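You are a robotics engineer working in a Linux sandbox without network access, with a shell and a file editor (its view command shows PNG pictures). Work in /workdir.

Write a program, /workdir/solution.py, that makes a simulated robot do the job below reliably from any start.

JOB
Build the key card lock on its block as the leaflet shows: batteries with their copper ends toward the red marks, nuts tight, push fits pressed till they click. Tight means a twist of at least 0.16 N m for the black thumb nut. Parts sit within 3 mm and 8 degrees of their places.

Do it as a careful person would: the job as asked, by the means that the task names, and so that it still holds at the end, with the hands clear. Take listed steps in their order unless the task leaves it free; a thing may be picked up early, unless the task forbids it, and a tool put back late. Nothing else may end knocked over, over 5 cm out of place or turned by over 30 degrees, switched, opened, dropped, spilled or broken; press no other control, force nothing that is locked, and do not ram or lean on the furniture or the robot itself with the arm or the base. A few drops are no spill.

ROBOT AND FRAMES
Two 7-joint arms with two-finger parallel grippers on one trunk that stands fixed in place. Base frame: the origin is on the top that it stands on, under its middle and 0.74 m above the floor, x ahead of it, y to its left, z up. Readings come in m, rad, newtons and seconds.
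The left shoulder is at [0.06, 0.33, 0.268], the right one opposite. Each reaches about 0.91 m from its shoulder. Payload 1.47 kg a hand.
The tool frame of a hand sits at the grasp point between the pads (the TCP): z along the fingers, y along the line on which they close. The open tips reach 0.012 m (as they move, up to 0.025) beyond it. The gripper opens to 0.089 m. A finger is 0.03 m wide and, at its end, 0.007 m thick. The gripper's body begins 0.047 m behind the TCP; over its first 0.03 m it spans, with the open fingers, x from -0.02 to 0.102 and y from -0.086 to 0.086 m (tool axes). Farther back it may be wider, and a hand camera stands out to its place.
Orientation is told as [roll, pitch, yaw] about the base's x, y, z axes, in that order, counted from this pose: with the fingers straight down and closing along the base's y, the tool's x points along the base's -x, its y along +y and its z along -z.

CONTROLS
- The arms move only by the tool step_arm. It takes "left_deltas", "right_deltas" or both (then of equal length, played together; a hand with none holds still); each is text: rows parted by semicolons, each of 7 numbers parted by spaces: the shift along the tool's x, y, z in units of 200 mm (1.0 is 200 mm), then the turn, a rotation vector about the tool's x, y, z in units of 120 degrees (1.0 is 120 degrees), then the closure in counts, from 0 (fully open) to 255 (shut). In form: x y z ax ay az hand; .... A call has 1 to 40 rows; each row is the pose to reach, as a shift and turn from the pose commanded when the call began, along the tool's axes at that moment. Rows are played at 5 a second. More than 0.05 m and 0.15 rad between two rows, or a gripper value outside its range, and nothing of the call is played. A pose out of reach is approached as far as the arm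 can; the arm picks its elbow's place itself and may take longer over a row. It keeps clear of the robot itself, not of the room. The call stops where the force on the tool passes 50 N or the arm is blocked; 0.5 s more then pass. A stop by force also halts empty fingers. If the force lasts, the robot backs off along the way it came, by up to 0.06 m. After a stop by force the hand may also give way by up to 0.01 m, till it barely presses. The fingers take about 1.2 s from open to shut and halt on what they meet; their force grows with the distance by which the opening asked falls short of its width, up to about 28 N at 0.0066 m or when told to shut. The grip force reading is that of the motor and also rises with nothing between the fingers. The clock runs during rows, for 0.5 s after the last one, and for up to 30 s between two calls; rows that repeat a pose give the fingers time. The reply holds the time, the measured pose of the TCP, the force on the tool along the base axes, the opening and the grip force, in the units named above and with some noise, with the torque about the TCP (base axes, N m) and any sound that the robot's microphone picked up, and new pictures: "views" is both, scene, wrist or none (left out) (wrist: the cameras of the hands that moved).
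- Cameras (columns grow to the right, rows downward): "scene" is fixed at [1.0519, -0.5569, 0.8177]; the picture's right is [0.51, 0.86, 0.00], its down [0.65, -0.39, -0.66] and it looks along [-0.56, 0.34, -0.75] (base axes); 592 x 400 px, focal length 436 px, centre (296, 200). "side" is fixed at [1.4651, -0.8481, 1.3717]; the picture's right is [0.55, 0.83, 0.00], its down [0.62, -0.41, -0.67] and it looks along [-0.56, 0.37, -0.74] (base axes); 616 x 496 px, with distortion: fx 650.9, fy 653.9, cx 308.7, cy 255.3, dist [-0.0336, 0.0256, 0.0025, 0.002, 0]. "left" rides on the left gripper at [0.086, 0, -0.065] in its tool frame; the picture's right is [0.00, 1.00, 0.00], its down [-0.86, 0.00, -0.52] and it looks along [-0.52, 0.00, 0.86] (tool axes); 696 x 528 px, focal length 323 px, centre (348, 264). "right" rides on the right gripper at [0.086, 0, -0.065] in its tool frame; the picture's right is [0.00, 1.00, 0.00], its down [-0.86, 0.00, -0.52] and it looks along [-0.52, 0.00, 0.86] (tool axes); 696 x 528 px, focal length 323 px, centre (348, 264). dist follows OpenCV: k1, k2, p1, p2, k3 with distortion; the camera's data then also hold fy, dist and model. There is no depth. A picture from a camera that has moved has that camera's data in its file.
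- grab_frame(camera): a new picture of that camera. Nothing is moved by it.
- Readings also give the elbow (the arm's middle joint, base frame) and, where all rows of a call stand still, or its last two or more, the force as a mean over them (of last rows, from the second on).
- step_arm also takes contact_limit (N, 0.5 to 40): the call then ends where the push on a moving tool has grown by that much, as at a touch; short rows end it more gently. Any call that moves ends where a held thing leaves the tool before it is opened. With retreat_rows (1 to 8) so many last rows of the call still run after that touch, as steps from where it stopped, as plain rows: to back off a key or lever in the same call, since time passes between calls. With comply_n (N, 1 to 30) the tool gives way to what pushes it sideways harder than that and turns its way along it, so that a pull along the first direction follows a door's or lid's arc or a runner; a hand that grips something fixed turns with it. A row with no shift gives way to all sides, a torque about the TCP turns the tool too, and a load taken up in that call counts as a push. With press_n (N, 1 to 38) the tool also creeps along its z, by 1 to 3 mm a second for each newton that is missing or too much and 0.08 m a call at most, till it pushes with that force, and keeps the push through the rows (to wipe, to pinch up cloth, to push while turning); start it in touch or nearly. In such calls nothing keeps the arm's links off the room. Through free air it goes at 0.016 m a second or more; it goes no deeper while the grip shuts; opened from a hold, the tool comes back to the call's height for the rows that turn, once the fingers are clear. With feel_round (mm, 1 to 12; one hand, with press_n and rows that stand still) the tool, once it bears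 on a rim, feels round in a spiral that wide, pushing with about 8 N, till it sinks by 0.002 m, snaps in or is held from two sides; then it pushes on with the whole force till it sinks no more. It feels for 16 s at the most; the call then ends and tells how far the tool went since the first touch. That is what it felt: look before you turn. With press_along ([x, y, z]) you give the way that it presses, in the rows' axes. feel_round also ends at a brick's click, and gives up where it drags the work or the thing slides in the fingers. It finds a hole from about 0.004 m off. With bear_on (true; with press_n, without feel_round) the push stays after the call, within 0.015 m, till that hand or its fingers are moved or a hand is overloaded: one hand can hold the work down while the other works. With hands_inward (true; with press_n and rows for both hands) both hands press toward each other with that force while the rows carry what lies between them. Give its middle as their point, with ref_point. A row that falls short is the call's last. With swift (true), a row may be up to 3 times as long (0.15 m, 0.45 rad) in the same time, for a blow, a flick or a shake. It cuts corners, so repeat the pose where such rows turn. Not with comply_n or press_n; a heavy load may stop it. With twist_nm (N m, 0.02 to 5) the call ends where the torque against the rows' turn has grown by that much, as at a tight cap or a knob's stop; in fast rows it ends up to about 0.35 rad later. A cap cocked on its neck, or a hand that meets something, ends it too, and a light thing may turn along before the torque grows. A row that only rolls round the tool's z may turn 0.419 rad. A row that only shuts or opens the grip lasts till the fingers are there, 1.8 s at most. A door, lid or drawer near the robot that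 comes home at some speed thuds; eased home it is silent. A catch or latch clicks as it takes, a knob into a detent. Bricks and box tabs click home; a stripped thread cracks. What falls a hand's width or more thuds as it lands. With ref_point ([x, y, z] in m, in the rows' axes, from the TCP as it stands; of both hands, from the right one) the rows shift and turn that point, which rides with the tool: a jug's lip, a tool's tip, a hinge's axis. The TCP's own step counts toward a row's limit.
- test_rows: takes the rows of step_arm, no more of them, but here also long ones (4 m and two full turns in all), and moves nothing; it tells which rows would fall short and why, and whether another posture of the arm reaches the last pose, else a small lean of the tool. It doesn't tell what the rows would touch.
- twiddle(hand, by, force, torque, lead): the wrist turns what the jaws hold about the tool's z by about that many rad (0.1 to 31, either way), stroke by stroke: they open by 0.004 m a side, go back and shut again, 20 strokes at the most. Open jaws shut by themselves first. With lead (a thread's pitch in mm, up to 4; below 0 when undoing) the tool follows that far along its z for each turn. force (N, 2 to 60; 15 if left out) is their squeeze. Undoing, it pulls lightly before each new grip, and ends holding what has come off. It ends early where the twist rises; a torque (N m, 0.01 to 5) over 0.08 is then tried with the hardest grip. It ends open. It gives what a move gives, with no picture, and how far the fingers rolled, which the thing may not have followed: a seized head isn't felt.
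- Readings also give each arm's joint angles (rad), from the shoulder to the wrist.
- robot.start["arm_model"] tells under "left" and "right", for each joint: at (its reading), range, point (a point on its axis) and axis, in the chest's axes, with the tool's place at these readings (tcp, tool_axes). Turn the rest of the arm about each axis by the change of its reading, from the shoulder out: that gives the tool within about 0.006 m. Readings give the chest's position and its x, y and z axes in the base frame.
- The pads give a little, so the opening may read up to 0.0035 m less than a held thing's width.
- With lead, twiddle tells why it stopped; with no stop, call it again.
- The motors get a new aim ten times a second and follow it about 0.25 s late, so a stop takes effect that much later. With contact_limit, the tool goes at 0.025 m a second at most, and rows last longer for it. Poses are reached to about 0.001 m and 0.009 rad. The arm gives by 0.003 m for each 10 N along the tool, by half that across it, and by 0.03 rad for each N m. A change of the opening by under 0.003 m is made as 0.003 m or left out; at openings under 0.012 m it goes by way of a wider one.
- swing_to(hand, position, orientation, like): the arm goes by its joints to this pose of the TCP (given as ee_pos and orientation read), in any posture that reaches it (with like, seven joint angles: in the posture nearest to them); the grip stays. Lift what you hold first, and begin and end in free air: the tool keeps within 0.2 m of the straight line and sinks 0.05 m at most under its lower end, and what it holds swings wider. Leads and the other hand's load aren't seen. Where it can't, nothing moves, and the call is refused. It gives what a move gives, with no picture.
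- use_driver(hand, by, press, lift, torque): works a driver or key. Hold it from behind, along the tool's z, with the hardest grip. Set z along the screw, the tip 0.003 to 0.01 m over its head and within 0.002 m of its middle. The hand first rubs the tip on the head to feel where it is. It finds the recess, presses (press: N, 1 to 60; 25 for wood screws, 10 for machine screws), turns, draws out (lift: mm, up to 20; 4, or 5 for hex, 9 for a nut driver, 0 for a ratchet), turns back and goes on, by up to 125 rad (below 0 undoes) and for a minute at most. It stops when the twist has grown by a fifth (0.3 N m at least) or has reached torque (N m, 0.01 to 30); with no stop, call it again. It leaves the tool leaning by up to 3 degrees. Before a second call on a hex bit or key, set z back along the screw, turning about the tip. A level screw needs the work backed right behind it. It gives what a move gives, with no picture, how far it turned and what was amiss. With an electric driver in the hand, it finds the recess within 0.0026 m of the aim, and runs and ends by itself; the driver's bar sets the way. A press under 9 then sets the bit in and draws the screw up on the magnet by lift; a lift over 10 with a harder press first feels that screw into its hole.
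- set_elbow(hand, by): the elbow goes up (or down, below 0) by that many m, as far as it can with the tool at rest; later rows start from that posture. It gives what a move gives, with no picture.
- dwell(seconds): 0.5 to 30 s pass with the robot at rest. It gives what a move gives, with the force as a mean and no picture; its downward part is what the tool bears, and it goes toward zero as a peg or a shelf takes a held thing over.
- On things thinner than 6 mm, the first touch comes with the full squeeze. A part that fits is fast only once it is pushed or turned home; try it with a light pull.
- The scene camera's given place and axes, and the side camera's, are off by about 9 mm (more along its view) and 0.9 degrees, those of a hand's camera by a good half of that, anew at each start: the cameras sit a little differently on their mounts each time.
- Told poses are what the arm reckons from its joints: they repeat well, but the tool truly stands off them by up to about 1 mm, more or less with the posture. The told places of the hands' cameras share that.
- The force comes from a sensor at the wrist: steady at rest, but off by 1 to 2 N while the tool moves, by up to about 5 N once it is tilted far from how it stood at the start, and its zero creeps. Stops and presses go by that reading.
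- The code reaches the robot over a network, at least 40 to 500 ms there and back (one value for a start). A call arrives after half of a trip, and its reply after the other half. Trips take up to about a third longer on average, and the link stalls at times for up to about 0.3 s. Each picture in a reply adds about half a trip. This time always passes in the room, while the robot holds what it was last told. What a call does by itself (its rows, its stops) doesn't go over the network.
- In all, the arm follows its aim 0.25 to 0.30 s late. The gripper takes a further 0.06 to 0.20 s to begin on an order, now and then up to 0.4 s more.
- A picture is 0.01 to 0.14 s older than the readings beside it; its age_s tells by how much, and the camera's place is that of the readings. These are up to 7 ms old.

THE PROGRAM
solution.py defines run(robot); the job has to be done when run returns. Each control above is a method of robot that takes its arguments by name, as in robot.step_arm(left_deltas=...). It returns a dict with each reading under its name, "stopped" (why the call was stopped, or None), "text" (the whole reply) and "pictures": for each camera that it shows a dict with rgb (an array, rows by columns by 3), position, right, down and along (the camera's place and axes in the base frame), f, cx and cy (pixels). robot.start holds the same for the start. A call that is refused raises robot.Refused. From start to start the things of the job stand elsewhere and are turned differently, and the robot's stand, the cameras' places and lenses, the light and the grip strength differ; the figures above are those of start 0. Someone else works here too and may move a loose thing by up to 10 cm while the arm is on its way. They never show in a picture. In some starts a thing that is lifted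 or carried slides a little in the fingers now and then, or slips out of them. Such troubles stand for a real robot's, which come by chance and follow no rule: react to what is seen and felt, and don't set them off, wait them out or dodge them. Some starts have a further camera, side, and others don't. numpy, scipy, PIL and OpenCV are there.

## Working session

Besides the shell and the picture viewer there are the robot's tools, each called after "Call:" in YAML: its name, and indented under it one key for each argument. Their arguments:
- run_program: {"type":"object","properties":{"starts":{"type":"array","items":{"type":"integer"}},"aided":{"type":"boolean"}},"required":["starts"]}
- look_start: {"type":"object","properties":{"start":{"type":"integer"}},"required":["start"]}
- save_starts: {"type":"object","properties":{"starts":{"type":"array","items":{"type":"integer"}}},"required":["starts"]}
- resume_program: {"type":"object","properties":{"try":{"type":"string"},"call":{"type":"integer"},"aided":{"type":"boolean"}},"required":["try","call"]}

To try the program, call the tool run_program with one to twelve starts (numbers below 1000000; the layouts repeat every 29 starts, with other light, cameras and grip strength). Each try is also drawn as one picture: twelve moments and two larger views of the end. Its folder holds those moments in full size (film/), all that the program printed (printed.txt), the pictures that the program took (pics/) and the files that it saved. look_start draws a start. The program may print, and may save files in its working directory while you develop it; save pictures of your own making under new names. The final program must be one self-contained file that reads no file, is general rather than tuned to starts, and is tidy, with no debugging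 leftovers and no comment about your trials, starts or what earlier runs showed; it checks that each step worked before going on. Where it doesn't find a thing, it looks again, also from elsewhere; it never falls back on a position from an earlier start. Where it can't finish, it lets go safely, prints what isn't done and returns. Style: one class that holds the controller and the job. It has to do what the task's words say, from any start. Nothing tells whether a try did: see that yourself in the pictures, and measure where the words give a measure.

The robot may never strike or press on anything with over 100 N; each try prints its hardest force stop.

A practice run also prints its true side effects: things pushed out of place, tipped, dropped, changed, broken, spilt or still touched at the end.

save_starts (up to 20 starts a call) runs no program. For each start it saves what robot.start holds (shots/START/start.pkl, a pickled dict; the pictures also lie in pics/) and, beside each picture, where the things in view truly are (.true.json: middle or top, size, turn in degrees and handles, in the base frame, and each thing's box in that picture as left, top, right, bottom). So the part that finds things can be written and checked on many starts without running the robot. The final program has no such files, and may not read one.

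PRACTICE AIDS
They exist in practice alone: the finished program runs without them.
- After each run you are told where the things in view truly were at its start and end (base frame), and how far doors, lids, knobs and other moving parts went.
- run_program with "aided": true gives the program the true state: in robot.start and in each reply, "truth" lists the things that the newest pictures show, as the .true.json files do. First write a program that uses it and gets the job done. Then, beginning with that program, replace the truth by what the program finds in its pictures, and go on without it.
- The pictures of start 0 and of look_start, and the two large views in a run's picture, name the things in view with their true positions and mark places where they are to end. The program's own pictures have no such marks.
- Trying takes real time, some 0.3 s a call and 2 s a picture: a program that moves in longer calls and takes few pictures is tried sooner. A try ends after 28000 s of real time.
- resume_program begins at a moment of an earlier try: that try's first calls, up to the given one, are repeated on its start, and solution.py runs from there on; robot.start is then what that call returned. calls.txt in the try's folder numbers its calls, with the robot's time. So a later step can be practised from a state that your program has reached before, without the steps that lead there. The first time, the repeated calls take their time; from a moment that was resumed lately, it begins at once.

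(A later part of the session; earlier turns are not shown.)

```bash
cd /workdir && cat dev/s3_vision.py dev/s3b_find.py
```

```text
# ---------------------------------------------------------------- pictures

def make_view(picture, correction=np.eye(4), hides=()):
    """A picture with the pose of its camera; hides lists the things that ride in front of that camera."""
    axes = Rotation.from_matrix(np.array([picture['right'], picture['down'], picture['along']]).T).as_matrix()
    rgb, f, centre = picture['rgb'], picture['f'], np.array([picture['cx'], picture['cy']]) - 0.5
    if picture.get('dist') is not None:
        lens = np.array([[f, 0, centre[0]], [0, picture.get('fy', f), centre[1]], [0, 0, 1]])
        plain = np.array([[f, 0, centre[0]], [0, f, centre[1]], [0, 0, 1]])
        rgb = cv2.undistort(rgb, lens, np.array(picture['dist'], float), None, plain)
    told = pose(picture['position'], axes)
    return SimpleNamespace(rgb=rgb.astype(np.float32), f=f, centre=centre, told=told, camera=told @ correction,
                           hides=list(hides), blur=None, paints=None)


def project(view, points, camera=None):
    local = apply(inv(view.camera if camera is None else camera), points)
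    return local[..., :2] / np.maximum(local[..., 2:], 1e-3) * view.f + view.centre


def rays_of(view, pixels):
    local = np.c_[(pixels - view.centre) / view.f, np.ones(len(pixels))]
    return local @ view.camera[:3, :3].T / np.linalg.norm(local, axis=1)[:, None]


def in_picture(view, pixels, border=3):
    return ((pixels > border) & (pixels < np.array(view.rgb.shape[1::-1]) - 1 - border)).all(-1)


def sample(image, pixels):
    """Values of an image at an array of pixels of shape (n, ..., 2)."""
    rows = pixels.reshape(len(pixels), -1, 2).astype(np.float32)
    parts = [cv2.remap(image, rows[k:k + 30000], None, cv2.INTER_LINEAR) for k in range(0, len(rows), 30000)]
    return np.concatenate(parts).reshape(pixels.shape[:-1] + image.shape[2:])


def trace(view, pixels, scene):
    """What a scene should show at these pixels: depth, paint, colour and the index of the thing (-1: the mat).

    Seen at a grazing angle, the varnished wood mirrors the mat."""
    eye, rays = view.camera[:3, 3], rays_of(view, pixels)
    depth, paint = np.full(len(rays), np.inf), np.zeros(len(rays), int)
    normals, owner = np.tile((0.0, 0, 1), (len(rays), 1)), np.full(len(rays), -1)
    for index, (shape, frame) in enumerate(scene):
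        to = apply(frame, shape.centre) - eye
        near = np.flatnonzero(to @ to - np.maximum(rays @ to, 0) ** 2 <= shape.radius ** 2)
        if len(near):
            distance, which, normal = cast(shape, apply(inv(frame), eye), rays[near] @ frame[:3, :3])
            hit = distance < depth[near]
            near = near[hit]
            depth[near], paint[near], owner[near] = distance[hit], shape.paint[which[hit]], index
            normals[near] = normal[hit] @ frame[:3, :3].T
    colour = FACING_SIDE[paint] + (FACING_UP - FACING_SIDE)[paint] * np.clip(normals[:, 2:], 0, 1)
    sheen = (1 + (normals * rays).sum(1)) ** 5 * (paint == PAINTS.index('wood'))
    return depth, paint, colour + (FACING_UP[0] - colour) * sheen[:, None], owner


def visible_edges(view, shape, frame, others, most=900, hidden=True):
    """The edge points of a shape that the view should show clearly, with the change of colour across them."""
    eye, scene = view.camera[:3, 3], [(shape, frame), *others, *view.hides * hidden]
    local, tangent, owner = edge_points(shape, apply(inv(frame), eye))
    world = apply(frame, local)
    pixel, depth = project(view, world), np.linalg.norm(world - eye, axis=1)
    keep = np.flatnonzero(in_picture(view, pixel))
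    keep = keep[::len(keep) // (5 * most) + 1]
    keep = keep[trace(view, pixel[keep], scene)[0] > depth[keep] - 0.3 * MM]
    along = project(view, world[keep] + tangent[keep] @ frame[:3, :3].T * MM) - pixel[keep]
    length = np.linalg.norm(along, axis=1) + 1e-9
    normal = along[:, ::-1] * (1, -1) / length[:, None]
    probes = pixel[keep, None] + normal[:, None] * np.array([-2.2, -0.7, 0.7, 2.2])[:, None]
    _, paint, colour, seen = trace(view, probes.reshape(-1, 2), scene)
    paint, colour, seen = paint.reshape(-1, 4), colour.reshape(-1, 4, 3), seen.reshape(-1, 4)
    contrast = np.linalg.norm(colour[:, 2] - colour[:, 1], axis=1)
    clutter = np.linalg.norm(colour[:, [0, 3]] - colour[:, [1, 2]], axis=2).max(1)
    good = (contrast > 14) & (clutter < 0.6 * contrast + 25) & (seen[:, 1:3] == 0).any(1)
    keep, contrast, colour, shine = keep[good], contrast[good], colour[good], SHINE[paint[good], None]
    hues = np.array([colour[:, 2] * shine[:, 2] ** k - colour[:, 1] / shine[:, 1] ** k for k in (-1, 0, 1)])
    facing, normal = np.minimum(1, length[good] * depth[keep] / view.f / MM), normal[good]
    weight = shape.weight[owner[keep]] * facing * np.clip(contrast / 80, 0.4, 1)
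    parallel = np.linalg.multi_dot([normal, normal.T * weight, normal]) * normal / (weight.sum() + 1e-9)
    return SimpleNamespace(
        view=view, points=local[keep], pixel=pixel[keep], normal=normal, contrast=contrast,
        hues=(hues / np.linalg.norm(hues, axis=2, keepdims=True)).astype(np.float32),
        brightness=colour.mean((1, 2)), weight=weight * 0.6 / (parallel.sum(1) + 0.1))


def edge_strength(edges, slope):
    """How strongly colour slopes of shape (point, place, 3) resemble the changes that the edges should show."""
    return np.maximum(slope @ edges.hues.transpose(1, 2, 0), 0).max(-1)


def match_edges(edges, within):
    """Moves each edge point across its edge to the best edge of the picture within about so many pixels."""
    reach = np.ceil(max(3, 2 * within))
    across, offsets = np.arange(-reach - 1, reach + 1.1, 0.5), np.arange(-reach, reach + 0.1, 0.5)
    probes = edges.pixel[:, None] + edges.normal[:, None] * across[:, None]
    along = edges.normal[:, None, ::-1] * (1, -1)
    profile = sum(sample(edges.view.rgb, probes + along * side) for side in (-1, 0, 1)) / 3
    strength = edge_strength(edges, (profile[:, 4:] + profile[:, 3:-1] - profile[:, 1:-3] - profile[:, :-4]) / 2)
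    inner = strength[:, 1:-1]
    crest = (inner >= strength[:, :-2]) & (inner > strength[:, 2:])
    worth = crest * np.sqrt(inner) * np.exp(-0.5 * (offsets[1:-1] / within) ** 2)
    best, rows = worth.argmax(1) + 1, np.arange(len(worth))
    left, top, right = (strength[rows, best + k] for k in (-1, 0, 1))
    offset = offsets[best] + np.clip(0.25 * (right - left) / np.maximum(2 * top - left - right, 1e-6), -0.5, 0.5)
    edges.found = edges.pixel + edges.normal * offset[:, None]
    shade = np.clip((profile.mean((1, 2)) + 15) / (edges.brightness + 15), 0.35, 1)
    edges.trust = (worth.max(1) > 0) * np.clip((top / shade - 8) / np.minimum(0.25 * edges.contrast + 3, 30), 0, 1)
    return edges


def misses(edges, frame, camera=None):
    return ((project(edges.view, apply(frame, edges.points), camera) - edges.found) * edges.normal).sum(-1)


def robust_step(residuals, weights, sigmas, start, scale):
    """One Gauss-Newton step of a fit that shrugs off outliers; sigmas hold the unknowns near zero."""
    base = residuals(start)
    slopes = np.array([(residuals(start + 1e-5 * unit) - base) / 1e-5 for unit in np.eye(len(start))]).T
    step, prior = np.zeros(len(start)), 1 / np.asarray(sigmas) ** 2
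    for _ in range(5):
        weighted = slopes.T * weights / (1 + ((base + slopes @ step) / scale) ** 2)
        step = -np.linalg.solve(weighted @ slopes + np.diag(prior), weighted @ base + prior * start)
    return start + step


ON_TABLE = (0.02, 0.02, 0, 0, 0, 0.5)
FREE = (0.01, 0.01, 0.01, 0.1, 0.1, 0.1)


def fit(views, shape, frame, others=(), sigmas=ON_TABLE, about=None, windows=(4, 2.5, 1.5, 1)):
    """Fits a shape's pose to the edges in the views.

    sigmas tell how far it may shift along and turn about the axes of the frame about (its own, if none is given).
    The result holds the pose, the share of its edges that were found, and the matched edges."""
    about, sigmas = frame if about is None else about, np.array(sigmas, float)
    free = np.flatnonzero(sigmas)

    def moved(values):
        twist = np.zeros(6)
        twist[free] = values
        return about @ pose(twist[:3], twist[3:]) @ inv(about) @ frame

    def residuals(values):
        at = moved(values)
        return np.concatenate([misses(edges, at) for edges in matched])

    values, matched = np.zeros(len(free)), []
    for within in windows:
        matched = [visible_edges(view, shape, moved(values), others) for view in views]
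        matched = [match_edges(edges, within) for edges in matched if len(edges.points) > 12]
        if not matched:
            return SimpleNamespace(frame=frame, share=0.0, matched=[])
        weights = np.concatenate([edges.weight * edges.trust for edges in matched])
        values = robust_step(residuals, weights * 80 / (80 + weights.sum()), sigmas[free], values, 0.6 * within)
    share = weights @ np.exp(-0.5 * residuals(values) ** 2) / sum(edges.weight.sum() for edges in matched)
    return SimpleNamespace(frame=moved(values), share=share, matched=matched)


def edge_scores(edges, frame, shifts, blur):
    """How much edge weight lies on edges of the blurred picture, and how much is seen, for each shift of frame."""
    view, blur = edges.view, max(1.0, round(2 * blur) / 2)
    if blur != view.blur:
        soft = cv2.GaussianBlur(view.rgb, (0, 0), blur)
        view.blur, view.slopes = blur, [cv2.Sobel(soft, -1, 1 - k, k, scale=blur / 4) for k in (0, 1)]
    pixels = project(view, apply(frame, edges.points)[:, None] + shifts)
    slope = sum(sample(view.slopes[k], pixels) * edges.normal[:, k, None, None] for k in (0, 1))
    full = np.minimum(0.3 * edges.contrast + 5, 35)[:, None]
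    return edges.weight @ np.tanh(edge_strength(edges, slope) / full), edges.weight @ in_picture(view, pixels)


def pixel_size(view, point):
    return np.linalg.norm(point - view.camera[:3, 3]) / view.f


def grid(x, y, step):
    """Level shifts that cover these two ranges."""
    ticks = [np.arange(low, high + step / 2, step) for low, high in (x, y)]
    return np.stack(np.meshgrid(*ticks, [0]), -1).reshape(-1, 3)


def seek(view, shape, frame, others, span, turn):
    """The pose within span and turn of frame, level with it, at which the shape's edges lie best in the view."""
    edges, centre = visible_edges(view, shape, frame, others, most=250), apply(frame, shape.centre)
    if len(edges.points) < 12:
        return frame
    step = max(1.5 * pixel_size(view, centre), span / 12)
    shifts, best, best_score = grid((-span, span), (-span, span), step), frame, -1
    for angle in np.linspace(-turn, turn, 2 * int(np.ceil(turn * shape.radius / (1.5 * step))) + 1):
        turned = pose(centre, (0, 0, angle)) @ pose(-centre) @ frame
        score = edge_scores(edges, turned, shifts, 0.6 * step / pixel_size(view, centre))[0]
        if score.max() > best_score:
            best, best_score = pose(shifts[score.argmax()]) @ turned, score.max()
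    return best


def calibrate(matched, frame):
    """The camera's offset on its hand and the block's pose that explain the block's edges in several views."""
    def unpack(values):
        return pose(values[:3], values[3:6]), frame @ flat(values[6], values[7], 0, values[8])

    def residuals(values):
        correction, block = unpack(values)
        return np.concatenate([misses(edges, block, pose(shift) @ edges.view.told @ correction)
                               for edges, shift in zip(matched, values[9:].reshape(-1, 3))])

    sigmas = [0.005] * 3 + [0.01] * 3 + [0.05, 0.05, 0.2] + [0.15 * MM] * 3 * len(matched)
    weights = np.concatenate([0.2 * edges.weight * edges.trust for edges in matched])
    values = np.zeros(len(sigmas))
    for scale in (10, 3, 1, 0.6):
        values = robust_step(residuals, weights, sigmas, values, scale)
    return unpack(values)


# ---------------------------------------------------------------- finding things by their colours

def tint(rgb):
    """Brightness, redness and blueness, on scales on which a change of the light only adds to them."""
    return (np.log(rgb + 20) @ np.array([[1 / 3, 1, 0], [1 / 3, -1, -1], [1 / 3, 0, 1]])).astype(np.float32)


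def mat_tint(view, block):
    """The tint of the mat, which tells what the light is like. Till the block is found, the mat is taken to be the
    greenest of the pale areas."""
    if block is not None:
        pixels = project(view, apply(block, grid(*MAT, 0.005)))
        pixels = pixels[sample(view.clear, pixels) > 0.9]
        if len(pixels) > 30:
            return np.median(tint(sample(view.rgb, pixels)), axis=0)
    areas = tint(cv2.medianBlur(view.rgb.astype(np.uint8), 15)[::4, ::4].reshape(-1, 3).astype(float))
    areas = areas[(np.abs(areas - (4.8, 0, -0.15)) < (0.8, 0.2, 0.25)).all(1)]
    if len(areas) < 100:
        return tint(FACING_UP[0])
    mat = np.median(areas[np.argsort(areas @ (0, 2, 1))[:len(areas) // 15]], axis=0)
    for _ in range(2):
        mat = np.median(areas[np.argsort(np.linalg.norm((areas - mat)[:, 1:], axis=1))[:len(areas) // 5]], axis=0)
    return mat


def paint_maps(view, block):
    """How likely (0 to 255) each pixel is to show each paint and not the ground, which is pale and smooth."""
    seen = tint(cv2.GaussianBlur(view.rgb, (0, 0), 0.7)) - mat_tint(view, block)
    soft = cv2.GaussianBlur(seen, (0, 0), 1.2)
    rough = cv2.morphologyEx(soft, cv2.MORPH_GRADIENT, np.ones((5, 5))) @ np.float32([1, 2, 2])
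    bare = (np.abs(soft - (-0.2, 0.04, 0)) < (0.75, 0.12, 0.2)).all(2) & (rough < 0.18)
    bare = cv2.morphologyEx(np.uint8(bare), cv2.MORPH_OPEN, np.ones((9, 9)))
    _, labels, stats, _ = cv2.connectedComponentsWithStats(bare)
    bare = np.float32((labels > 0) & (stats[labels, cv2.CC_STAT_AREA] > 2500))[..., None]
    sums = np.dstack([soft * bare, bare])
    sums = cv2.GaussianBlur(sums, (0, 0), 3) + 0.01 * cv2.GaussianBlur(sums, (0, 0), 15)
    ground = sums[..., :3] / (sums[..., 3:] + 1e-5)

    def nearness(wanted, sigma):
        return 1 / (1 + np.square(np.square(seen - np.float32(wanted)) @ np.float32(1 / sigma ** 2) / 5))

    def painted(colour, shine):
        wanted = tint(colour) - tint(FACING_UP[0])
        hue = np.abs(wanted) * (0, 0.2, 0.3) + 0.12 * np.abs(wanted[1:]).sum() * np.array([0, 1, 1])
        return nearness(wanted, (0.25 * shine ** 0.5, 0.02, 0.03) + hue)

    raised_off = 1 - nearness(ground, np.array([0.08, 0.03, 0.04]))
    return np.array([np.uint8(255 * np.maximum(painted(up, shine), painted(side, shine)) * raised_off)
                     for up, side, shine in zip(FACING_UP, FACING_SIDE, SHINE)])


def uncovered(view, scene):
    """1 at the pixels that show neither a thing of the scene nor the gripper, else 0."""
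    height, width = view.rgb.shape[:2]
    pixels = np.stack(np.meshgrid(np.arange(1.5, width, 4), np.arange(1.5, height, 4)), -1)
    free = trace(view, pixels.reshape(-1, 2), [*scene, *view.hides])[3].reshape(pixels.shape[:2]) < 0
    return cv2.resize(cv2.erode(free.astype(np.float32), np.ones((2, 2))), (width, height))


def likeness(views, shape, frame, shifts=np.zeros((1, 3))):
    """How well each paint of a shape shows where it should and not next to that, with frame moved by each shift."""
    pad = np.array([1, 1, 0]) * (0.004 + 0.04 * shape.radius)
    cloud = np.random.default_rng(0).uniform(shape.low - pad, shape.high + pad, (220, 3))
    agreed, seen = np.zeros(len(shifts)), np.full(len(shifts), 0.1)
    for view in views:
        eye = apply(inv(frame), view.camera[:3, 3])
        rays = (cloud - eye) / np.linalg.norm(cloud - eye, axis=1)[:, None]
        depth, which, _ = cast(shape, eye, rays)
        hit = np.isfinite(depth)
        points = np.where(hit[:, None], eye + rays * np.where(hit, depth, 0)[:, None], cloud)
        paint = np.where(hit, shape.paint[which], 0)
        beside, group = paint[np.where(hit & (paint != paint[:, None]), rays @ rays.T, -1).argmax(1)], hit * (which + 1)
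        weight, bordering = (np.bincount(group)[group] + 6.0) ** -0.6, (beside != paint) & (beside > 0)
        own, other = (part / max(part.sum(), 1e-9) for part in (weight * hit, weight * bordering))
        pixels = np.rint(project(view, apply(frame, points)[:, None] + shifts)).astype(int)
        inside = in_picture(view, pixels, 0)
        columns, rows = np.moveaxis(pixels * inside[..., None], -1, 0)
        clear = view.clear[rows, columns] * inside
        agreed += own @ (view.paints[paint[:, None], rows, columns] * clear)
        agreed -= other @ (view.paints[beside[:, None], rows, columns] * clear)
        seen += own @ clear
    return agreed / seen / 255


def best_views(views, points, count=3):
    """The views that show these points most clearly and steeply."""
    middle = points.mean(0)
    merits = [sample(view.clear, project(view, points)).mean() * np.cos(slant(middle - view.camera[:3, 3]))
              / np.sqrt(pixel_size(view, middle)) for view in views]
    return [views[k] for k in np.argsort(merits)[::-1][:count] if merits[k] >= 0.5 * max(merits)]


def likely_spots(views, shape, spots):
    """Those of the spots for a shape's biggest solid round which the views show its paints."""
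    paints, width, shown, seen = list(set(shape.paint)), 0.7 * (shape.high - shape.low)[:2].min(), 0, 0.2
    for view in views:
        pixels = project(view, spots)
        clear, size = sample(view.clear, pixels), int(width / pixel_size(view, spots.mean(0))) + 1
        shown = shown + clear * sample(cv2.blur(view.paints[paints].max(0), (size, size)), pixels)
        seen = seen + clear
    return spots[shown > 90 * seen]


def read_colours(views, scene, block):
    for view in views:
        view.clear = uncovered(view, scene)
        if view.paints is None:
            view.paints = paint_maps(view, block)


def judge(views, shape, frame, others, span, turn):
    """Refines a rough pose, and scores it by the edges and the colours that it explains."""
    frame = seek(views[0], shape, frame, others, span, turn)
    about = pose(apply(frame, shape.centre))
    frame = fit(views, shape, frame, others, about=about, windows=(4, 2.5, 1.5, 1)).frame
    fits = [fit([view], shape, frame, others, (MM, MM, 0, 0, 0, 0.03), about, (1.5, 1)) for view in views]
    weights = [sum(edges.weight.sum() for edges in found.matched) + 1e-9 for found in fits]
    share = np.average([found.share for found in fits], weights=weights)
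    return SimpleNamespace(frame=frame, share=share, score=share + likeness(views, shape, frame)[0])


def search(views, shape, lying, area, others, count, alike=1):
    """The best matches of a shape that lies so, in any turn, the best first.

    The area is a frame with a range along its x and y. alike counts the turns in which the shape looks the same."""
    if not views:
        return []
    step, core = max(0.0025, 0.06 * shape.radius), apply(lying, shape.mid[shape.half.prod(1).argmax()])
    lying = pose(-core * (1, 1, 0)) @ lying
    spots = likely_spots(views, shape, apply(area[0], grid(*area[1:], step)) * (1, 1, 0) + core * (0, 0, 1))
    spots = spots[distances(others, spots) > 0.002]
    tiles, found = np.unique(np.floor(spots / max(0.1, shape.radius * 2)), axis=0, return_inverse=True)[1].ravel(), []
    for tile in np.unique(tiles):
        middle = spots[tiles == tile].mean(0)
        shifts = spots[tiles == tile] - middle
        covered = shifts[:, None] + grid((-1, 1), (-1, 1), 1) * shape.radius / 2
        near = best_views(views, middle + covered.reshape(-1, 3))
        for turn in np.linspace(0, 2 * np.pi / alike, int(np.pi / alike * shape.radius / step) + 1, endpoint=False):
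            frame = flat(*middle[:2], 0, turn) @ lying
            colour = likeness(near, shape, frame, shifts)
            good = np.flatnonzero(colour > max(0.15, 0.6 * colour.max()))
            matched = [visible_edges(view, shape, frame, [], most=80, hidden=False) for view in near if len(good)]
            scores = [edge_scores(edges, frame, shifts[good], 0.6 * step / pixel_size(edges.view, middle))
                      for edges in matched if len(edges.points) > 12]
            if scores:
                on, seen = np.sum(scores, axis=0)
                score = colour[good] + on / (seen + 3)
                found += [(score[k], pose(shifts[good[k]]) @ frame, near) for k in np.argsort(-score)[:12]]
    rough = []
    for _, frame, near in sorted(found, key=lambda entry: -entry[0]):
        if len(rough) < count and all(apart(shape, frame, other) > 0.4 * shape.radius or gap(frame, other)[1] > 1.2
                                      for other, _ in rough):
            rough.append((frame, near))
    matches = [judge(near, shape, frame, others, 0.2 * shape.radius, step / shape.radius) for frame, near in rough]
    return sorted(matches, key=lambda match: -match.score)


def apart(shape, frame, other):
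    return np.linalg.norm(apply(frame, shape.centre) - apply(other, shape.centre))


def around(point, reach):
    return pose(point), (-reach, reach), (-reach, reach)
```

```bash
cd /workdir && cp solution.py /tmp/solution_pre035.py && mkdir -p /tmp/dev_034 && cp dev/s*.py /tmp/dev_034/ && cat dev/cp.py dev/t_accept.py dev/ed.py dev/t_lying.py dev/t_mover.py; cat dev/x5.py; cat dev/tests_034.py
```

```text
import sys
A=sys.argv[1:]; sys.argv=['x','lever']
exec(open('/workdir/dev/t_lying.py').read().replace("if __name__=='__main__':","if 0:").replace('A=sys.argv[1:]','_A=A; A=["lever"]')); A=_A
def from_cp(run,n,name):
    d=Dev(SimpleNamespace(start={},Refused=Exception),f'/workdir/runs/{run}_start{n}/cp_{name}.pkl'); return d
def from_view(run,n,cp,call):
    d=from_cp(run,n,cp); f=open(f'/workdir/runs/{run}_start{n}/views.pkl','rb')
    while (r:=pickle.load(f))['call']<call: pass
    return d,r
say=lambda *a: (sys.stdout.write(' '.join(map(str,a))+'\n'),sys.stdout.flush())
# features of the best match of each logged inspection, labelled by the truth
import sys,re; A=sys.argv[1:]
exec(open('/workdir/dev/data.py').read())
rows=[]
for d in sorted(glob.glob('/workdir/runs/0[23][0-9]_*/inspect.pkl'))[int(A[0])::2]:
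    d=d[:-12]; run,n=d.split('/')[-1].split('_start')
    if int(run)<28: continue
    R=records(d,'views')
    for l in open(d+'/dev.txt'):
        m=re.match(r'INSPECT (\w+) call (\d+) .* cpu (\S+)/(\S+).*\((.*)\|(.*)\)',l)
        if not m or (float(m[4])>1.25 and int(m[2])%5): continue
        name,call=m[1],int(m[2]); rs=[r for r in R if r['call']<=call][-3:]; r=rs[-1]; sh=SHAPES[name]; ps=load_parts(r)
        if not all(r['who']=='look_at' for r in rs): continue
        f=r['block']@pose(np.array(m[5].split(),float)*MM,np.array(m[6].split(),float)*DEG)
        ts=[t for r in rs for t in things_of(r['truth']) if TRUE_NAMES.get(t['name'])==name]
        t=min(ts,key=lambda t:np.linalg.norm(apply(f,sh.centre)-t['centre']),default=None)
        err=np.linalg.norm(apply(f,sh.centre)-t['centre'])/MM if t else 999; dt=abs(tilt_of(f)/DEG-t['tilt'])*(name!='battery') if t else 999
        views=[vw(run,n,r) for r in rs]; read_colours(views,[],r['block'])
        for v in views: read_strangeness(v,scene_of(r,ps),r['block'])
        points,paints,areas=aspects(name); c=apply(f,sh.centre); ev=[]
        for v in views:
            side=((v.camera[:3,3]-c)@f[:3,:3]@SIDES.T).argmax(); e=evidence(v,c+points[side]@f[:3,:3].T,paints[side]); ev.append((e.mean(),(e!=0).mean()))
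        rows.append((run,n,call,name,float(m[3]),float(m[4]),merit(name,SimpleNamespace(frame=f,share=float(m[3]),score=float(m[4]))),err,dt,*np.mean(ev,0)))
pickle.dump(rows,open(f'/tmp/acc{A[0]}.pkl','wb'))
def sub(f,a,b,n=1):
    f='/workdir/dev/'+f
    s=open(f).read(); assert s.count(a)>=1,(f,a); assert n!=1 or s.count(a)==1,('many',f,a); open(f,'w').write(s.replace(a,b))
def between(f,a,b,new):
    f='/workdir/dev/'+f
    s=open(f).read(); i=s.index(a); j=s.index(b,i+1) if b else len(s); open(f,'w').write(s[:i]+new+s[j:])
# t_lying.py names [seed] [least gap mm] [starts]: planner on parts that lie in every way near their places
import sys
A=sys.argv[1:]; sys.argv=sys.argv[:1]
exec(open('/workdir/dev/t_plan.py').read().split("if __name__")[0])
LOG=open('/dev/null','w')
seed=int(A[1]) if len(A)>1 else 0; GAP=float(A[2])*MM if len(A)>2 else 0.007; STARTS=list(map(int,A[3].split(','))) if len(A)>3 else (0,3,9,22)
def setup(name,k,n):
    rng=np.random.default_rng([seed,k,n,len(name)]); d=offline(n)
    for nm,kind in KINDS.items():
        if nm==name: break
        for seat in kind.seats:
            p=d.loose(nm)[0]; p.frame=d.block@seat; p.seat=seat
    part=d.loose(name)[0]; c=apply(part.frame,part.shape.centre); yaw0=yaw_of(part.frame)
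    while True:
        a,r=rng.uniform(0,6.28),rng.uniform(0.0,0.1)
        yaw=yaw0+rng.uniform(-0.3,0.3) if name in('lever','cover','holder') else rng.uniform(0,6.28)
        f=flat(c[0]+r*np.cos(a),c[1]+r*np.sin(a),0,yaw)@LIES[name][k]
        on=np.min((MAT - apply(inv(d.block), apply(f,part.shape.centre))[:2, None]) * BOTH)
        room=clearance(d.obstacles(part),[(part.shape,f)])
        if GAP<room<GAP+(1 if GAP>0.005 else 0.006) and on>0.01: break
    part.frame=f
    return d,part,room
def chain(d,part):
    out=[]; name=part.name
    for k in range(6):
        keep=d.loose; d.loose=lambda nm:[part]; _,p=d.choose(name,KINDS[name].seats[0]); d.loose=keep
        s=lambda p:'%s%.0f g%d %.0f/%.0f'%(p.hand[0],p.cost,[g is p.grip for g in part.kind.grips+part.kind.spare].index(True),slant((part.frame@p.grasp)[:3,2])/DEG,slant((p.place@p.grasp)[:3,2])/DEG)
        if p: out.append('D '+s(p)); break
        p=d.plan_halt(part,KINDS[name].seats[0])
        if not p:
            d.touch=d.press=d.move=lambda *a,**k:None
            try: d.drag(part); out.append('NONE'); break
            except RuntimeError: d.parts.append(part); out.append('drag'); continue
        out.append('h %s t%.0f'%(s(p),tilt_of(p.place)/DEG))
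        f=settled(name,p.place@pose(turn=0.06*np.cross(p.place[2,:3],part.frame[2,:3]))); part.frame=raised(f,-ground_gap(part.shape,f))
    else: out.append('LOOP')
    return out
if __name__=='__main__':
  for key in A[0].split(','):
    name=key.rstrip('0123456789')
    for k in [int(c) for c in key[len(name):]] or range(len(LIES[name])):
      res=[]
      for n in STARTS:
        d,part,room=setup(name,k,n); t=time.process_time(); out=chain(d,part)
        res.append('[%d r%.0f %s %.0fs]'%(n,room/MM,' > '.join(out),time.process_time()-t))
      sys.stdout.write('%s%d '%(name,k)+' '.join(res)+'\n'); sys.stdout.flush()
# t_mover.py names count [seed]: planner on parts as the mover leaves them
exec(open('/workdir/dev/cp.py').read())
def moved(name,n,seed):
    rng=np.random.default_rng([seed,n,len(name)]); d=offline(n)
    for nm,kind in KINDS.items():
        if nm==name: break
        for seat in kind.seats:
            p=d.loose(nm)[0]; p.frame=d.block@seat; p.seat=seat
    part=d.loose(name)[rng.integers(len(d.loose(name)))]
    while True:
        a,r=rng.uniform(0,6.28),rng.uniform(0.03,0.1); s=rng.choice(BOTH)
        f=pose((r*np.cos(a),r*np.sin(a),0))@part.frame
        if clearance(d.obstacles(part),[(part.shape,f)])<0.004 or margin(d.block,apply(f,part.shape.outline)).min()<0: continue
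        if name=='lever': f=on_mat(part.shape,settled(name,f@pose((0.012*s,0,0),(0,s*np.pi/2,0))@pose((-0.012*s,0,0))))
        if name=='reader': f=on_mat(part.shape,settled(name,f))
        if clearance(d.obstacles(part),[(part.shape,f)])>0: break
    part.frame=f; return d,part
if __name__=='__main__':
  for name in A[0].split(','):
    bad=0
    for k in range(int(A[1])):
        n=[x for x in range(29) if x!=15][k%28]; d,part=moved(name,n,k//28+int(A[2]) if len(A)>2 else k//28); f=part.frame
        near=np.linalg.norm((apply(f,part.shape.outline)-d.arm.points[0])[:,:2],axis=1).min()
        out=chain(d,part); bad+=out[-1][0]!='D'
        if out[-1][0]!='D' or len(out)>2: say(name,n,'near %.3f'%near,'up',f[2,:3].round(1),(apply(inv(d.block)@f,part.shape.centre)[:2]/MM).round(),' > '.join(out))
    say('==',name,'bad',bad,'of',A[1])

def slot():
    for k in range(100):
        try: os.mkdir(f'/tmp/slots/{k}'); return k
        except FileExistsError: pass

class X(Dev):
    most, longest, drop = 7, 1900, None
    def line_up(s, part):
        if s.drop is not None:
            share, s.drop = s.drop, None
            if isinstance(share, tuple):
                s.travel(pose(apply(s.block, np.array(share) * MM) - apply(part.frame, part.shape.centre)) @ s.arm.aim)
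            elif share > 0:
                stops = s.route(s.over(part, part.kind.entry + 0.012), CRUISE + 0.028 * (share > 0.5))
                at = between(stops[0], stops[-1], share)
                s.travel(at) if share > 0.05 else s.move(at)
            tip = RNG.uniform(-1, 1, 3) * (0.5, 0.5, 0.3) * min(1, 0.03 / part.shape.radius)
            at = pose(apply(part.frame, part.shape.centre) + (*RNG.uniform(-0.015, 0.015, 2), 0.004), tip) @ pose(-apply(part.frame, part.shape.centre)) @ s.arm.aim
            if strain(s.arm, posture(s.arm, at)) < 2 and clearance(s.obstacles(part), riding(s.load(), at)) > 0.003: s.move(at)
            log('DROP', part.name, share, show(part.frame, s.block))
            s.held = None; s.set_opening(float(s.reading('gripper_width')) + 0.008); s.lose(part, 'was dropped')
        super().line_up(part)

    def flip(s, name, x, y):
        part = s.loose(name[:-1])[int(name[-1])]; old = part.frame
        part.frame = s.put(name, (1, 0, 0), x, y, 0, 0); s.put(name, (0, 0, -1), x, y, 0, 0); part.frame = old

    def put(s, name, up, x, y, yaw, rise):
        name, k = (name[:-1], int(name[-1])) if name[-1].isdigit() else (name, 0)
        part = s.loose(name)[k]; old = part.frame
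        for turn in (0, 30, -30, 60, -60, 90, -90, 135, -135, 180):
            plan = s.plan(part, [s.block @ flat(x * MM, y * MM, rise * MM - MAT_TOP, (yaw + turn) * DEG) @ lie(name, a @ up) for a in part.kind.alike[:1 + 11 * (name == 'nut')]], True)
            if plan: break
        else: raise RuntimeError('no plan for the set-up')
        s.hover(part, plan); part.frame = s.confirm(part, False); s.take(part, plan); part.home = plan.place; s.let_go()
        s.move(raised(s.arm.aim, 0.05)); part.frame = old; return plan.place

    def shove(s, name, y):
        part = s.loose(name)[0]; way = s.block[:3, 1] * np.sign(y)
        point = apply(part.frame, (0, -np.sign(y) * part.shape.high[1], part.shape.high[2]))
        s.touch(tips_on(point - 0.003 * way - (0, 0, MM), np.arctan2(way[1], way[0]) + np.pi, 30 * DEG), 0.008)
        s.press(8, line(s.arm.aim, pose(way * abs(y) * MM) @ s.arm.aim, 0.002))
        s.move(raised(s.arm.aim, 0.04), 0.01)

U = (0, 0, 1); RNG = np.random.default_rng()
def R(*names): return [('mount', n, round(RNG.uniform(0.1, 1), 2) if RNG.random() < 0.6 else 0.02) for n in names]
def M(*names): return [('mount', n, None) for n in names]
def D(name, share): return [('mount', name, share)]
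exec(open('/tmp/tests.py').read())

def run(robot):
    import traceback
    try:
        b = [t['centre'] for t in things_of(robot.start['truth']) if t['name'] == 'lock test block']
        tests = [v for k, v in TESTS.items() if b and np.hypot(*np.subtract(k, b[0][:2])) < 0.003]
        if not tests:
            d = Dev(robot); d.most, d.longest = 7, 1800; d.run(); return log('END', d.reply['time_s'])
        d = X(robot); d.clear_the_view(); d.find_block(); d.find_parts()
        for how, name, *a in tests[0]:
            log('TEST', how, name, a, '%.0f s' % d.reply['time_s']); d.mishaps = 0
            try:
                if how == 'mount':
                    d.drop = a[0]; seats = KINDS[name].seats[::-1 if name == 'nut' else 1]
                    part = d.complete(name, seats[sum(p.name == name and p.seat is not None for p in d.parts)]); d.measure_seated(part); log('MOUNTED', name)
                    if name == 'lever': d.straighten(part)
                else:
                    getattr(d, how)(name, *a); d.robot.grab_frame(camera='scene'); d.audit()
            except (RuntimeError, TimeoutError) as e:
                log('FAILED', name, repr(e)); d.let_go()
            if d.reply['time_s'] > d.longest: break
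        log('END', d.reply['time_s'])
    except Exception:
        log(traceback.format_exc()); print('EXC')
NUTS = M('cover') + [('put', 'nut0', (1, 0, 0), -20, -130, 20, 0), ('flip', 'nut1', 90, -125)] + M('nut', 'nut')
INNER = R('holder', 'battery', 'battery', 'battery', 'reader', 'motor', 'follower', 'spindle', 'cover')
OUTER = R('reader', 'motor', 'follower', 'spindle') + M('cover') + R('nut', 'turn', 'lever')
TESTS = {
  (0.548, -0.289): NUTS, (0.474, 0.083): NUTS,
  (0.526, -0.101): INNER, (0.537, -0.238): INNER, (0.524, -0.173): INNER, (0.486, -0.204): INNER,
  (0.546, -0.224): OUTER, (0.552, -0.199): OUTER, (0.535, -0.177): OUTER, (0.544, -0.118): OUTER,
}
```

```bash
cd /workdir && cat dev/xdev.py; grep -n "merit\|possible(" dev/*.py | grep -v "^dev/s[0-9o]"; cat dev/t_plan.py; cat dev/ta.sh
```

```text
# ================================================================ dev only
import pickle, os, time, functools
np.set_printoptions(precision=2, suppress=True, linewidth=200)
TRUE_NAMES = {'battery holder': 'holder', 'lock battery': 'battery', 'card reader module': 'reader', 'clutch motor': 'motor',
              'brass follower': 'follower', 'square spindle': 'spindle', 'lock cover': 'cover', 'black thumb nut': 'nut',
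              'privacy turn': 'turn', 'lever handle': 'lever'}
LOG = open('dev.txt', 'a', buffering=1)


def print(*a, _p=print, **k):
    _p(*a, file=LOG)


def log(*a):
    print(*a, file=LOG)


class Spy:
    def __init__(s, robot, count=0):
        s.robot, s.count, s.start, s.truth = robot, count, robot.start, robot.start.get('truth')
        s.Refused = robot.Refused

    def __getattr__(s, name):
        def call(**kw):
            try: r = getattr(s.robot, name)(**kw)
            except s.Refused as e:
                log('    REFUSED', name, e, str(kw)[:300]); raise
            s.count += 1
            if r.get('truth'): s.truth = r['truth']
            open('log.txt', 'a').write(f'#### {s.count} {name} {str(kw)[-330:]}\n' + r['text'] + '\n')
            extra = [l for l in r['text'].split('\n') if l and not l.startswith(('left_', 'right_', 'chest', 'time_s', 'left joints', 'right joints', 'stops so far'))]
            if name != 'grab_frame' and extra:
                log(f'    [{s.count} {name}]', ' | '.join(extra).replace("the force on the tool changed by as much as was asked; the commanded pose now lies on the row's line, as far along as the tool got", 'TOUCH')[:420])
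            return r
        return call


def things_of(truth):
    return truth['things'] if isinstance(truth, dict) else (truth or [])


def true_frame(t, shape):
    f = flat(*t['centre'], t['yaw'] * DEG) @ pose(-shape.centre)
    f[2, 3] = MAT_TOP
    return f


def show(frame, ref=np.eye(4)):
    d = inv(ref) @ frame
    return '(%.2f %.2f %.2f | %.2f %.2f %.2f)' % (*d[:3, 3] / MM, *rotvec(d) / DEG)


def shape_name(shape):
    return 'block' if shape is BLOCK else next((k for k, v in SHAPES.items() if v is shape), None) or next(('rest_' + k for k, v in RESTS.items() if v is shape), 'other')


DEV, DONE = SimpleNamespace(d=None), set()
plain_fit = fit


def fit(views, shape, frame, others=(), sigmas=ON_TABLE, about=None, windows=(4, 2.5, 1.5, 1)):
    found = plain_fit(views, shape, frame, others, sigmas, about, windows)
    d = DEV.d
    import sys
    who = sys._getframe(1).f_code.co_name
    if who in ('judge', 'fitted', '<listcomp>'): return found
    log(f'    {d.robot.count} {who} {shape_name(shape)} moved', show(found.frame, frame), 'share %.2f' % found.share, 'at', show(found.frame, d.block) if d.block is not None and shape is not BLOCK else show(found.frame))
    return found


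class Dev(LockBuilder):
    def __init__(s, robot, state=None):
        DEV.d = s
        if state:
            vars(s).update(pickle.load(open(state, 'rb')))
            s.robot = Spy(robot, s.count)
            for p in s.parts: p.shape, p.kind = SHAPES[p.name], KINDS[p.name]
            s.rests = [(RESTS[n], f) for n, f in s.rests]
            return
        super().__init__(Spy(robot))

    def from_truth(s):
        for t in things_of(s.robot.start['truth']):
            if t['name'] == 'lock test block':
                s.block = true_frame(t, BLOCK)
            elif t['name'] in TRUE_NAMES:
                n = TRUE_NAMES[t['name']]
                f = true_frame(t, SHAPES[n])
                s.parts.append(SimpleNamespace(name=n, shape=SHAPES[n], kind=KINDS[n], frame=f, seat=None))
                if n in RESTS: s.rests.append((RESTS[n], f))

    def look(s):
        import sys
        v = super().look(); who = sys._getframe(1).f_code.co_name
        bare = lambda p: {k: x for k, x in vars(p).items() if k not in ('shape', 'kind')}
        rec = dict(who=who, call=s.robot.count, hand=s.hand, camera=v.camera, told=v.told, f=v.f, centre=v.centre, tool=s.tool(), width=float(s.reading('gripper_width')),
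                   block=s.block, truth=s.robot.truth, parts=[bare(p) for p in s.parts], held=s.held and bare(s.held), rests=[(shape_name(a)[5:], f) for a, f in s.rests], time=s.reply['time_s'])
        pickle.dump(rec, open('views.pkl', 'ab'))
        cv2.imwrite(f'v{s.robot.count:03d}.png', np.clip(v.rgb, 0, 255).astype(np.uint8)[:, :, ::-1])
        if s.held: s.tell(s.held, 'HELD ' + who, s.tool())
        return v

    def audit(s):
        """true things that no believed part stands for"""
        for t in things_of(s.robot.truth):
            n = TRUE_NAMES.get(t['name'])
            if n and s.block is not None and not any(p.name == n and np.linalg.norm(np.array(t['centre']) - apply(p.frame, p.shape.centre)) < 0.006 for p in s.parts):
                log('    UNKNOWN', n, apply(inv(s.block), t['centre']) / MM, 'yaw %.0f' % (wrap(t['yaw'] * DEG - yaw_of(s.block)) / DEG), 'tilt', t['tilt'], 'size', t['size'])

    def find_parts(s):
        t = time.process_time(); super().find_parts()
        s.robot.grab_frame(camera='scene')
        log('SURVEY', '%.0f s cpu' % (time.process_time() - t), len(s.parts)); s.audit()

    def inspect(s, name, guess):
        t = time.process_time(); ms = super().inspect(name, guess)
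        log('INSPECT', name, 'call', s.robot.count, 'guess', show(guess, s.block), '%.0f s cpu' % (time.process_time() - t), *['%.2f/%.2f' % (m.share, m.score) for m in ms], ms and show(ms[0].frame, s.block))
        pickle.dump(dict(name=name, guess=guess, call=s.robot.count), open('inspect.pkl', 'ab'))
        if ms: s.tell(SimpleNamespace(name=name, frame=ms[0].frame, shape=SHAPES[name]))
        return ms

    def forget(s, part):
        log('    FORGET', part.name); super().forget(part)

    def drag(s, part):
        log('DRAG', part.name, show(part.frame, s.block)); super().drag(part)

    def find_again(s, name, attempt):
        super().find_again(name, attempt); s.audit()

    mishaps = 0

    def mount(s, name, seat):
        s.checkpoint(f'{s.robot.count}_{name}')
        try:
            return super().mount(name, seat)
        except RuntimeError as e:
            log('TROUBLE', e, 'at call', s.robot.count, 'tool', show(s.tool(), s.block), 'q', s.reading('joint angles'))
            s.robot.grab_frame(camera='scene'); s.audit(); s.look()
            s.mishaps += 1
            if s.mishaps > s.most or s.reply['time_s'] > s.longest: raise TimeoutError
            raise

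    most, longest = 4, 1500

    def confirm(s, part, least):
        r = super().confirm(part, least)
        log('    confirm', show(r, part.frame))
        if not least: s.tell(SimpleNamespace(name=part.name, frame=r, shape=part.shape))
        return r

    def checkpoint(s, name):
        s.count = s.robot.count
        st = {k: v for k, v in vars(s).items() if k not in ('robot', 'troubles')}
        st['rests'] = [(shape_name(a)[5:], f) for a, f in s.rests]
        pickle.dump(st, open(f'cp_{name}.pkl', 'wb'))
        log(f'CHECKPOINT {name} call {s.count}')

    def tell(s, part, label='TRUE', axes=None):
        axes = s.block if axes is None else axes
        for t in things_of(s.robot.truth):
            if TRUE_NAMES.get(t['name']) == part.name and np.linalg.norm(np.array(t['centre']) - apply(part.frame, part.shape.centre)) < 0.016 + 0.03 * (part.name not in ('battery',)):
                log('   ', label, part.name, 'off by', ((t['centre'] - apply(part.frame, part.shape.centre)) @ axes[:3, :3] / MM).round(1), 'yaw %.0f' % (wrap(t['yaw'] * DEG - yaw_of(part.frame)) / DEG), 'tilt', t['tilt'])

    def where(s, label):
        p = s.held
        at = show(p.frame, s.seat_now(p) if hasattr(p, 'goal') else s.block) if p else 'tip ' + str(apply(inv(s.block) @ s.tool(), (0, 0, tip_reach(0))) / MM)
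        log('   ', label, at, 'F', s.reading('force'), 'M', s.reading('moment'), 'w %.1f' % (s.reading('gripper_width') / MM))

    def plan(s, part, *a, **k):
        t = time.process_time(); p = super().plan(part, *a, **k)
        if p: log(f'PLAN {part.name} {p.hand} cost {p.cost:.2f} lean {slant((part.frame @ p.grasp)[:3, 2]) / DEG:.0f}/{slant((p.place @ p.grasp)[:3, 2]) / DEG:.0f} x-axis', (inv(s.block) @ p.place @ p.grasp)[:3, 0], 'tip', apply(p.grasp, (0, 0, tip_reach(p.grip.width))) / MM, 'slack %.0f' % (p.slack / MM), '%.1f s' % (time.process_time() - t), 'at %.0f s' % s.reply['time_s'])
        else: log('PLAN none', part.name)
        return p

    def press(s, force, *k):
        r = super().press(force, *k); s.where(f'press {force}'); return r

    def move(s, target, step=0.03, **k):
        r = super().move(target, step, **k)
        if not r: s.where('touch')
        return r

    def take(s, part, plan):
        super().take(part, plan); log('    taken w %.1f' % (s.reading('gripper_width') / MM), s.reading('grip_force'), 'q', s.reading('joint angles'))

    def measure_seated(s, part):
        r = super().measure_seated(part); s.tell(part); return r

    def straighten(s, part):
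        super().straighten(part); s.move(raised(s.arm.aim, 0.03)); s.robot.grab_frame(camera='scene'); s.final()

    def final(s):
        T = things_of(s.robot.truth); b = [t for t in T if t['name'] == 'lock test block']; out = []
        for t in T * bool(b):
            n = TRUE_NAMES.get(t['name'])
            if n:
                c = apply(inv(true_frame(b[0], BLOCK)), t['centre']); d = min((c - apply(f, SHAPES[n].centre) for f in KINDS[n].seats), key=np.linalg.norm) / MM
                out.append('%s %.1f %.1f %.1f y%d t%d' % (n, *d, t['yaw'] - b[0]['yaw'], t['tilt']))
        log('FINAL', ' | '.join(out))

    def calibrate_camera(s):
        super().calibrate_camera(); log('CAL', s.hand, show(s.arm.correction), 'block', show(s.block))

dev/geo.py:227:        merit = crest * np.sqrt(s[:, 1:-1]) * np.exp(-0.5 * (self.offsets[1:-1] / spread) ** 2)
dev/geo.py:228:        k, rows = merit.argmax(1) + 1, np.arange(len(s))
dev/geo.py:231:        trust = (merit.max(1) > 0) * np.clip((top - 8) / np.minimum(0.35 * self.expected + 5, 40), 0, 1)
dev/t_accept.py:23:        rows.append((run,n,call,name,float(m[3]),float(m[4]),merit(name,SimpleNamespace(frame=f,share=float(m[3]),score=float(m[4]))),err,dt,*np.mean(ev,0)))
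dev/t_askew.py:26:    if good and good[0]==o[0]: print(k,name[:4],'t%d'%t['tilt'],'OK %.2f>%.2f'%(merit(name,ms[0]),merit(name,ms[bad[0]]) if bad else 0),*([f(bad[0])] if bad and merit(name,ms[0])-merit(name,ms[bad[0]])<0.06 else []),flush=True)
import sys,os,json,glob,pickle,time
sys.path.insert(0,'/workdir/dev'); os.chdir('/tmp')
exec(open('/workdir/dev/sol.py').read()+open('/workdir/dev/xdev.py').read())
LOG=sys.stdout
def offline(n):
    st=pickle.load(open(f'/workdir/shots/{n}/start.pkl','rb'))
    T=json.load(open(f'/workdir/shots/0/pics/000_scene.true.json'))['things']
    B0=true_frame(T[0],BLOCK)
    b=[t for f in glob.glob(f'/workdir/shots/{n}/pics/000_*.true.json') for t in json.load(open(f))['things'] if t['name']=='lock test block'][0]
    st['truth']=T
    d=Dev(SimpleNamespace(start=st,Refused=Exception)); d.from_truth()
    M=true_frame(b,BLOCK)@inv(B0); d.block=M@d.block
    for p in d.parts: p.frame=M@p.frame
    d.rests=[(a,M@f) for a,f in d.rests]
    d.hand=min(HANDS, key=lambda h: np.linalg.norm(d.block[:3, 3] - d.arms[h].points[0])); d.arm.correction=np.eye(4)
    return d
if __name__=='__main__':
  for n in map(int,sys.argv[1:]):
    d=offline(n); print('== start',n)
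    for name,kind in KINDS.items():
        for seat in kind.seats:
            part,p=d.choose(name,seat)
            if p: d.hand=p.hand; d.arm.correction=np.eye(4)
            part.frame=d.block@seat; part.seat=seat
cd /workdir; sh dev/build.sh; export OMP_NUM_THREADS=1 OPENBLAS_NUM_THREADS=1; python3 dev/t_askew.py 0 2 "$@" > /tmp/a0.txt 2>&1 & python3 dev/t_askew.py 1 2 "$@" > /tmp/a1.txt 2>&1; wait; sort -n /tmp/a0.txt /tmp/a1.txt > /tmp/a.txt; grep OK /tmp/a.txt | sed 's/OK //; s/0\././g' | tr '\n' ';'; echo; grep -v OK /tmp/a.txt
```

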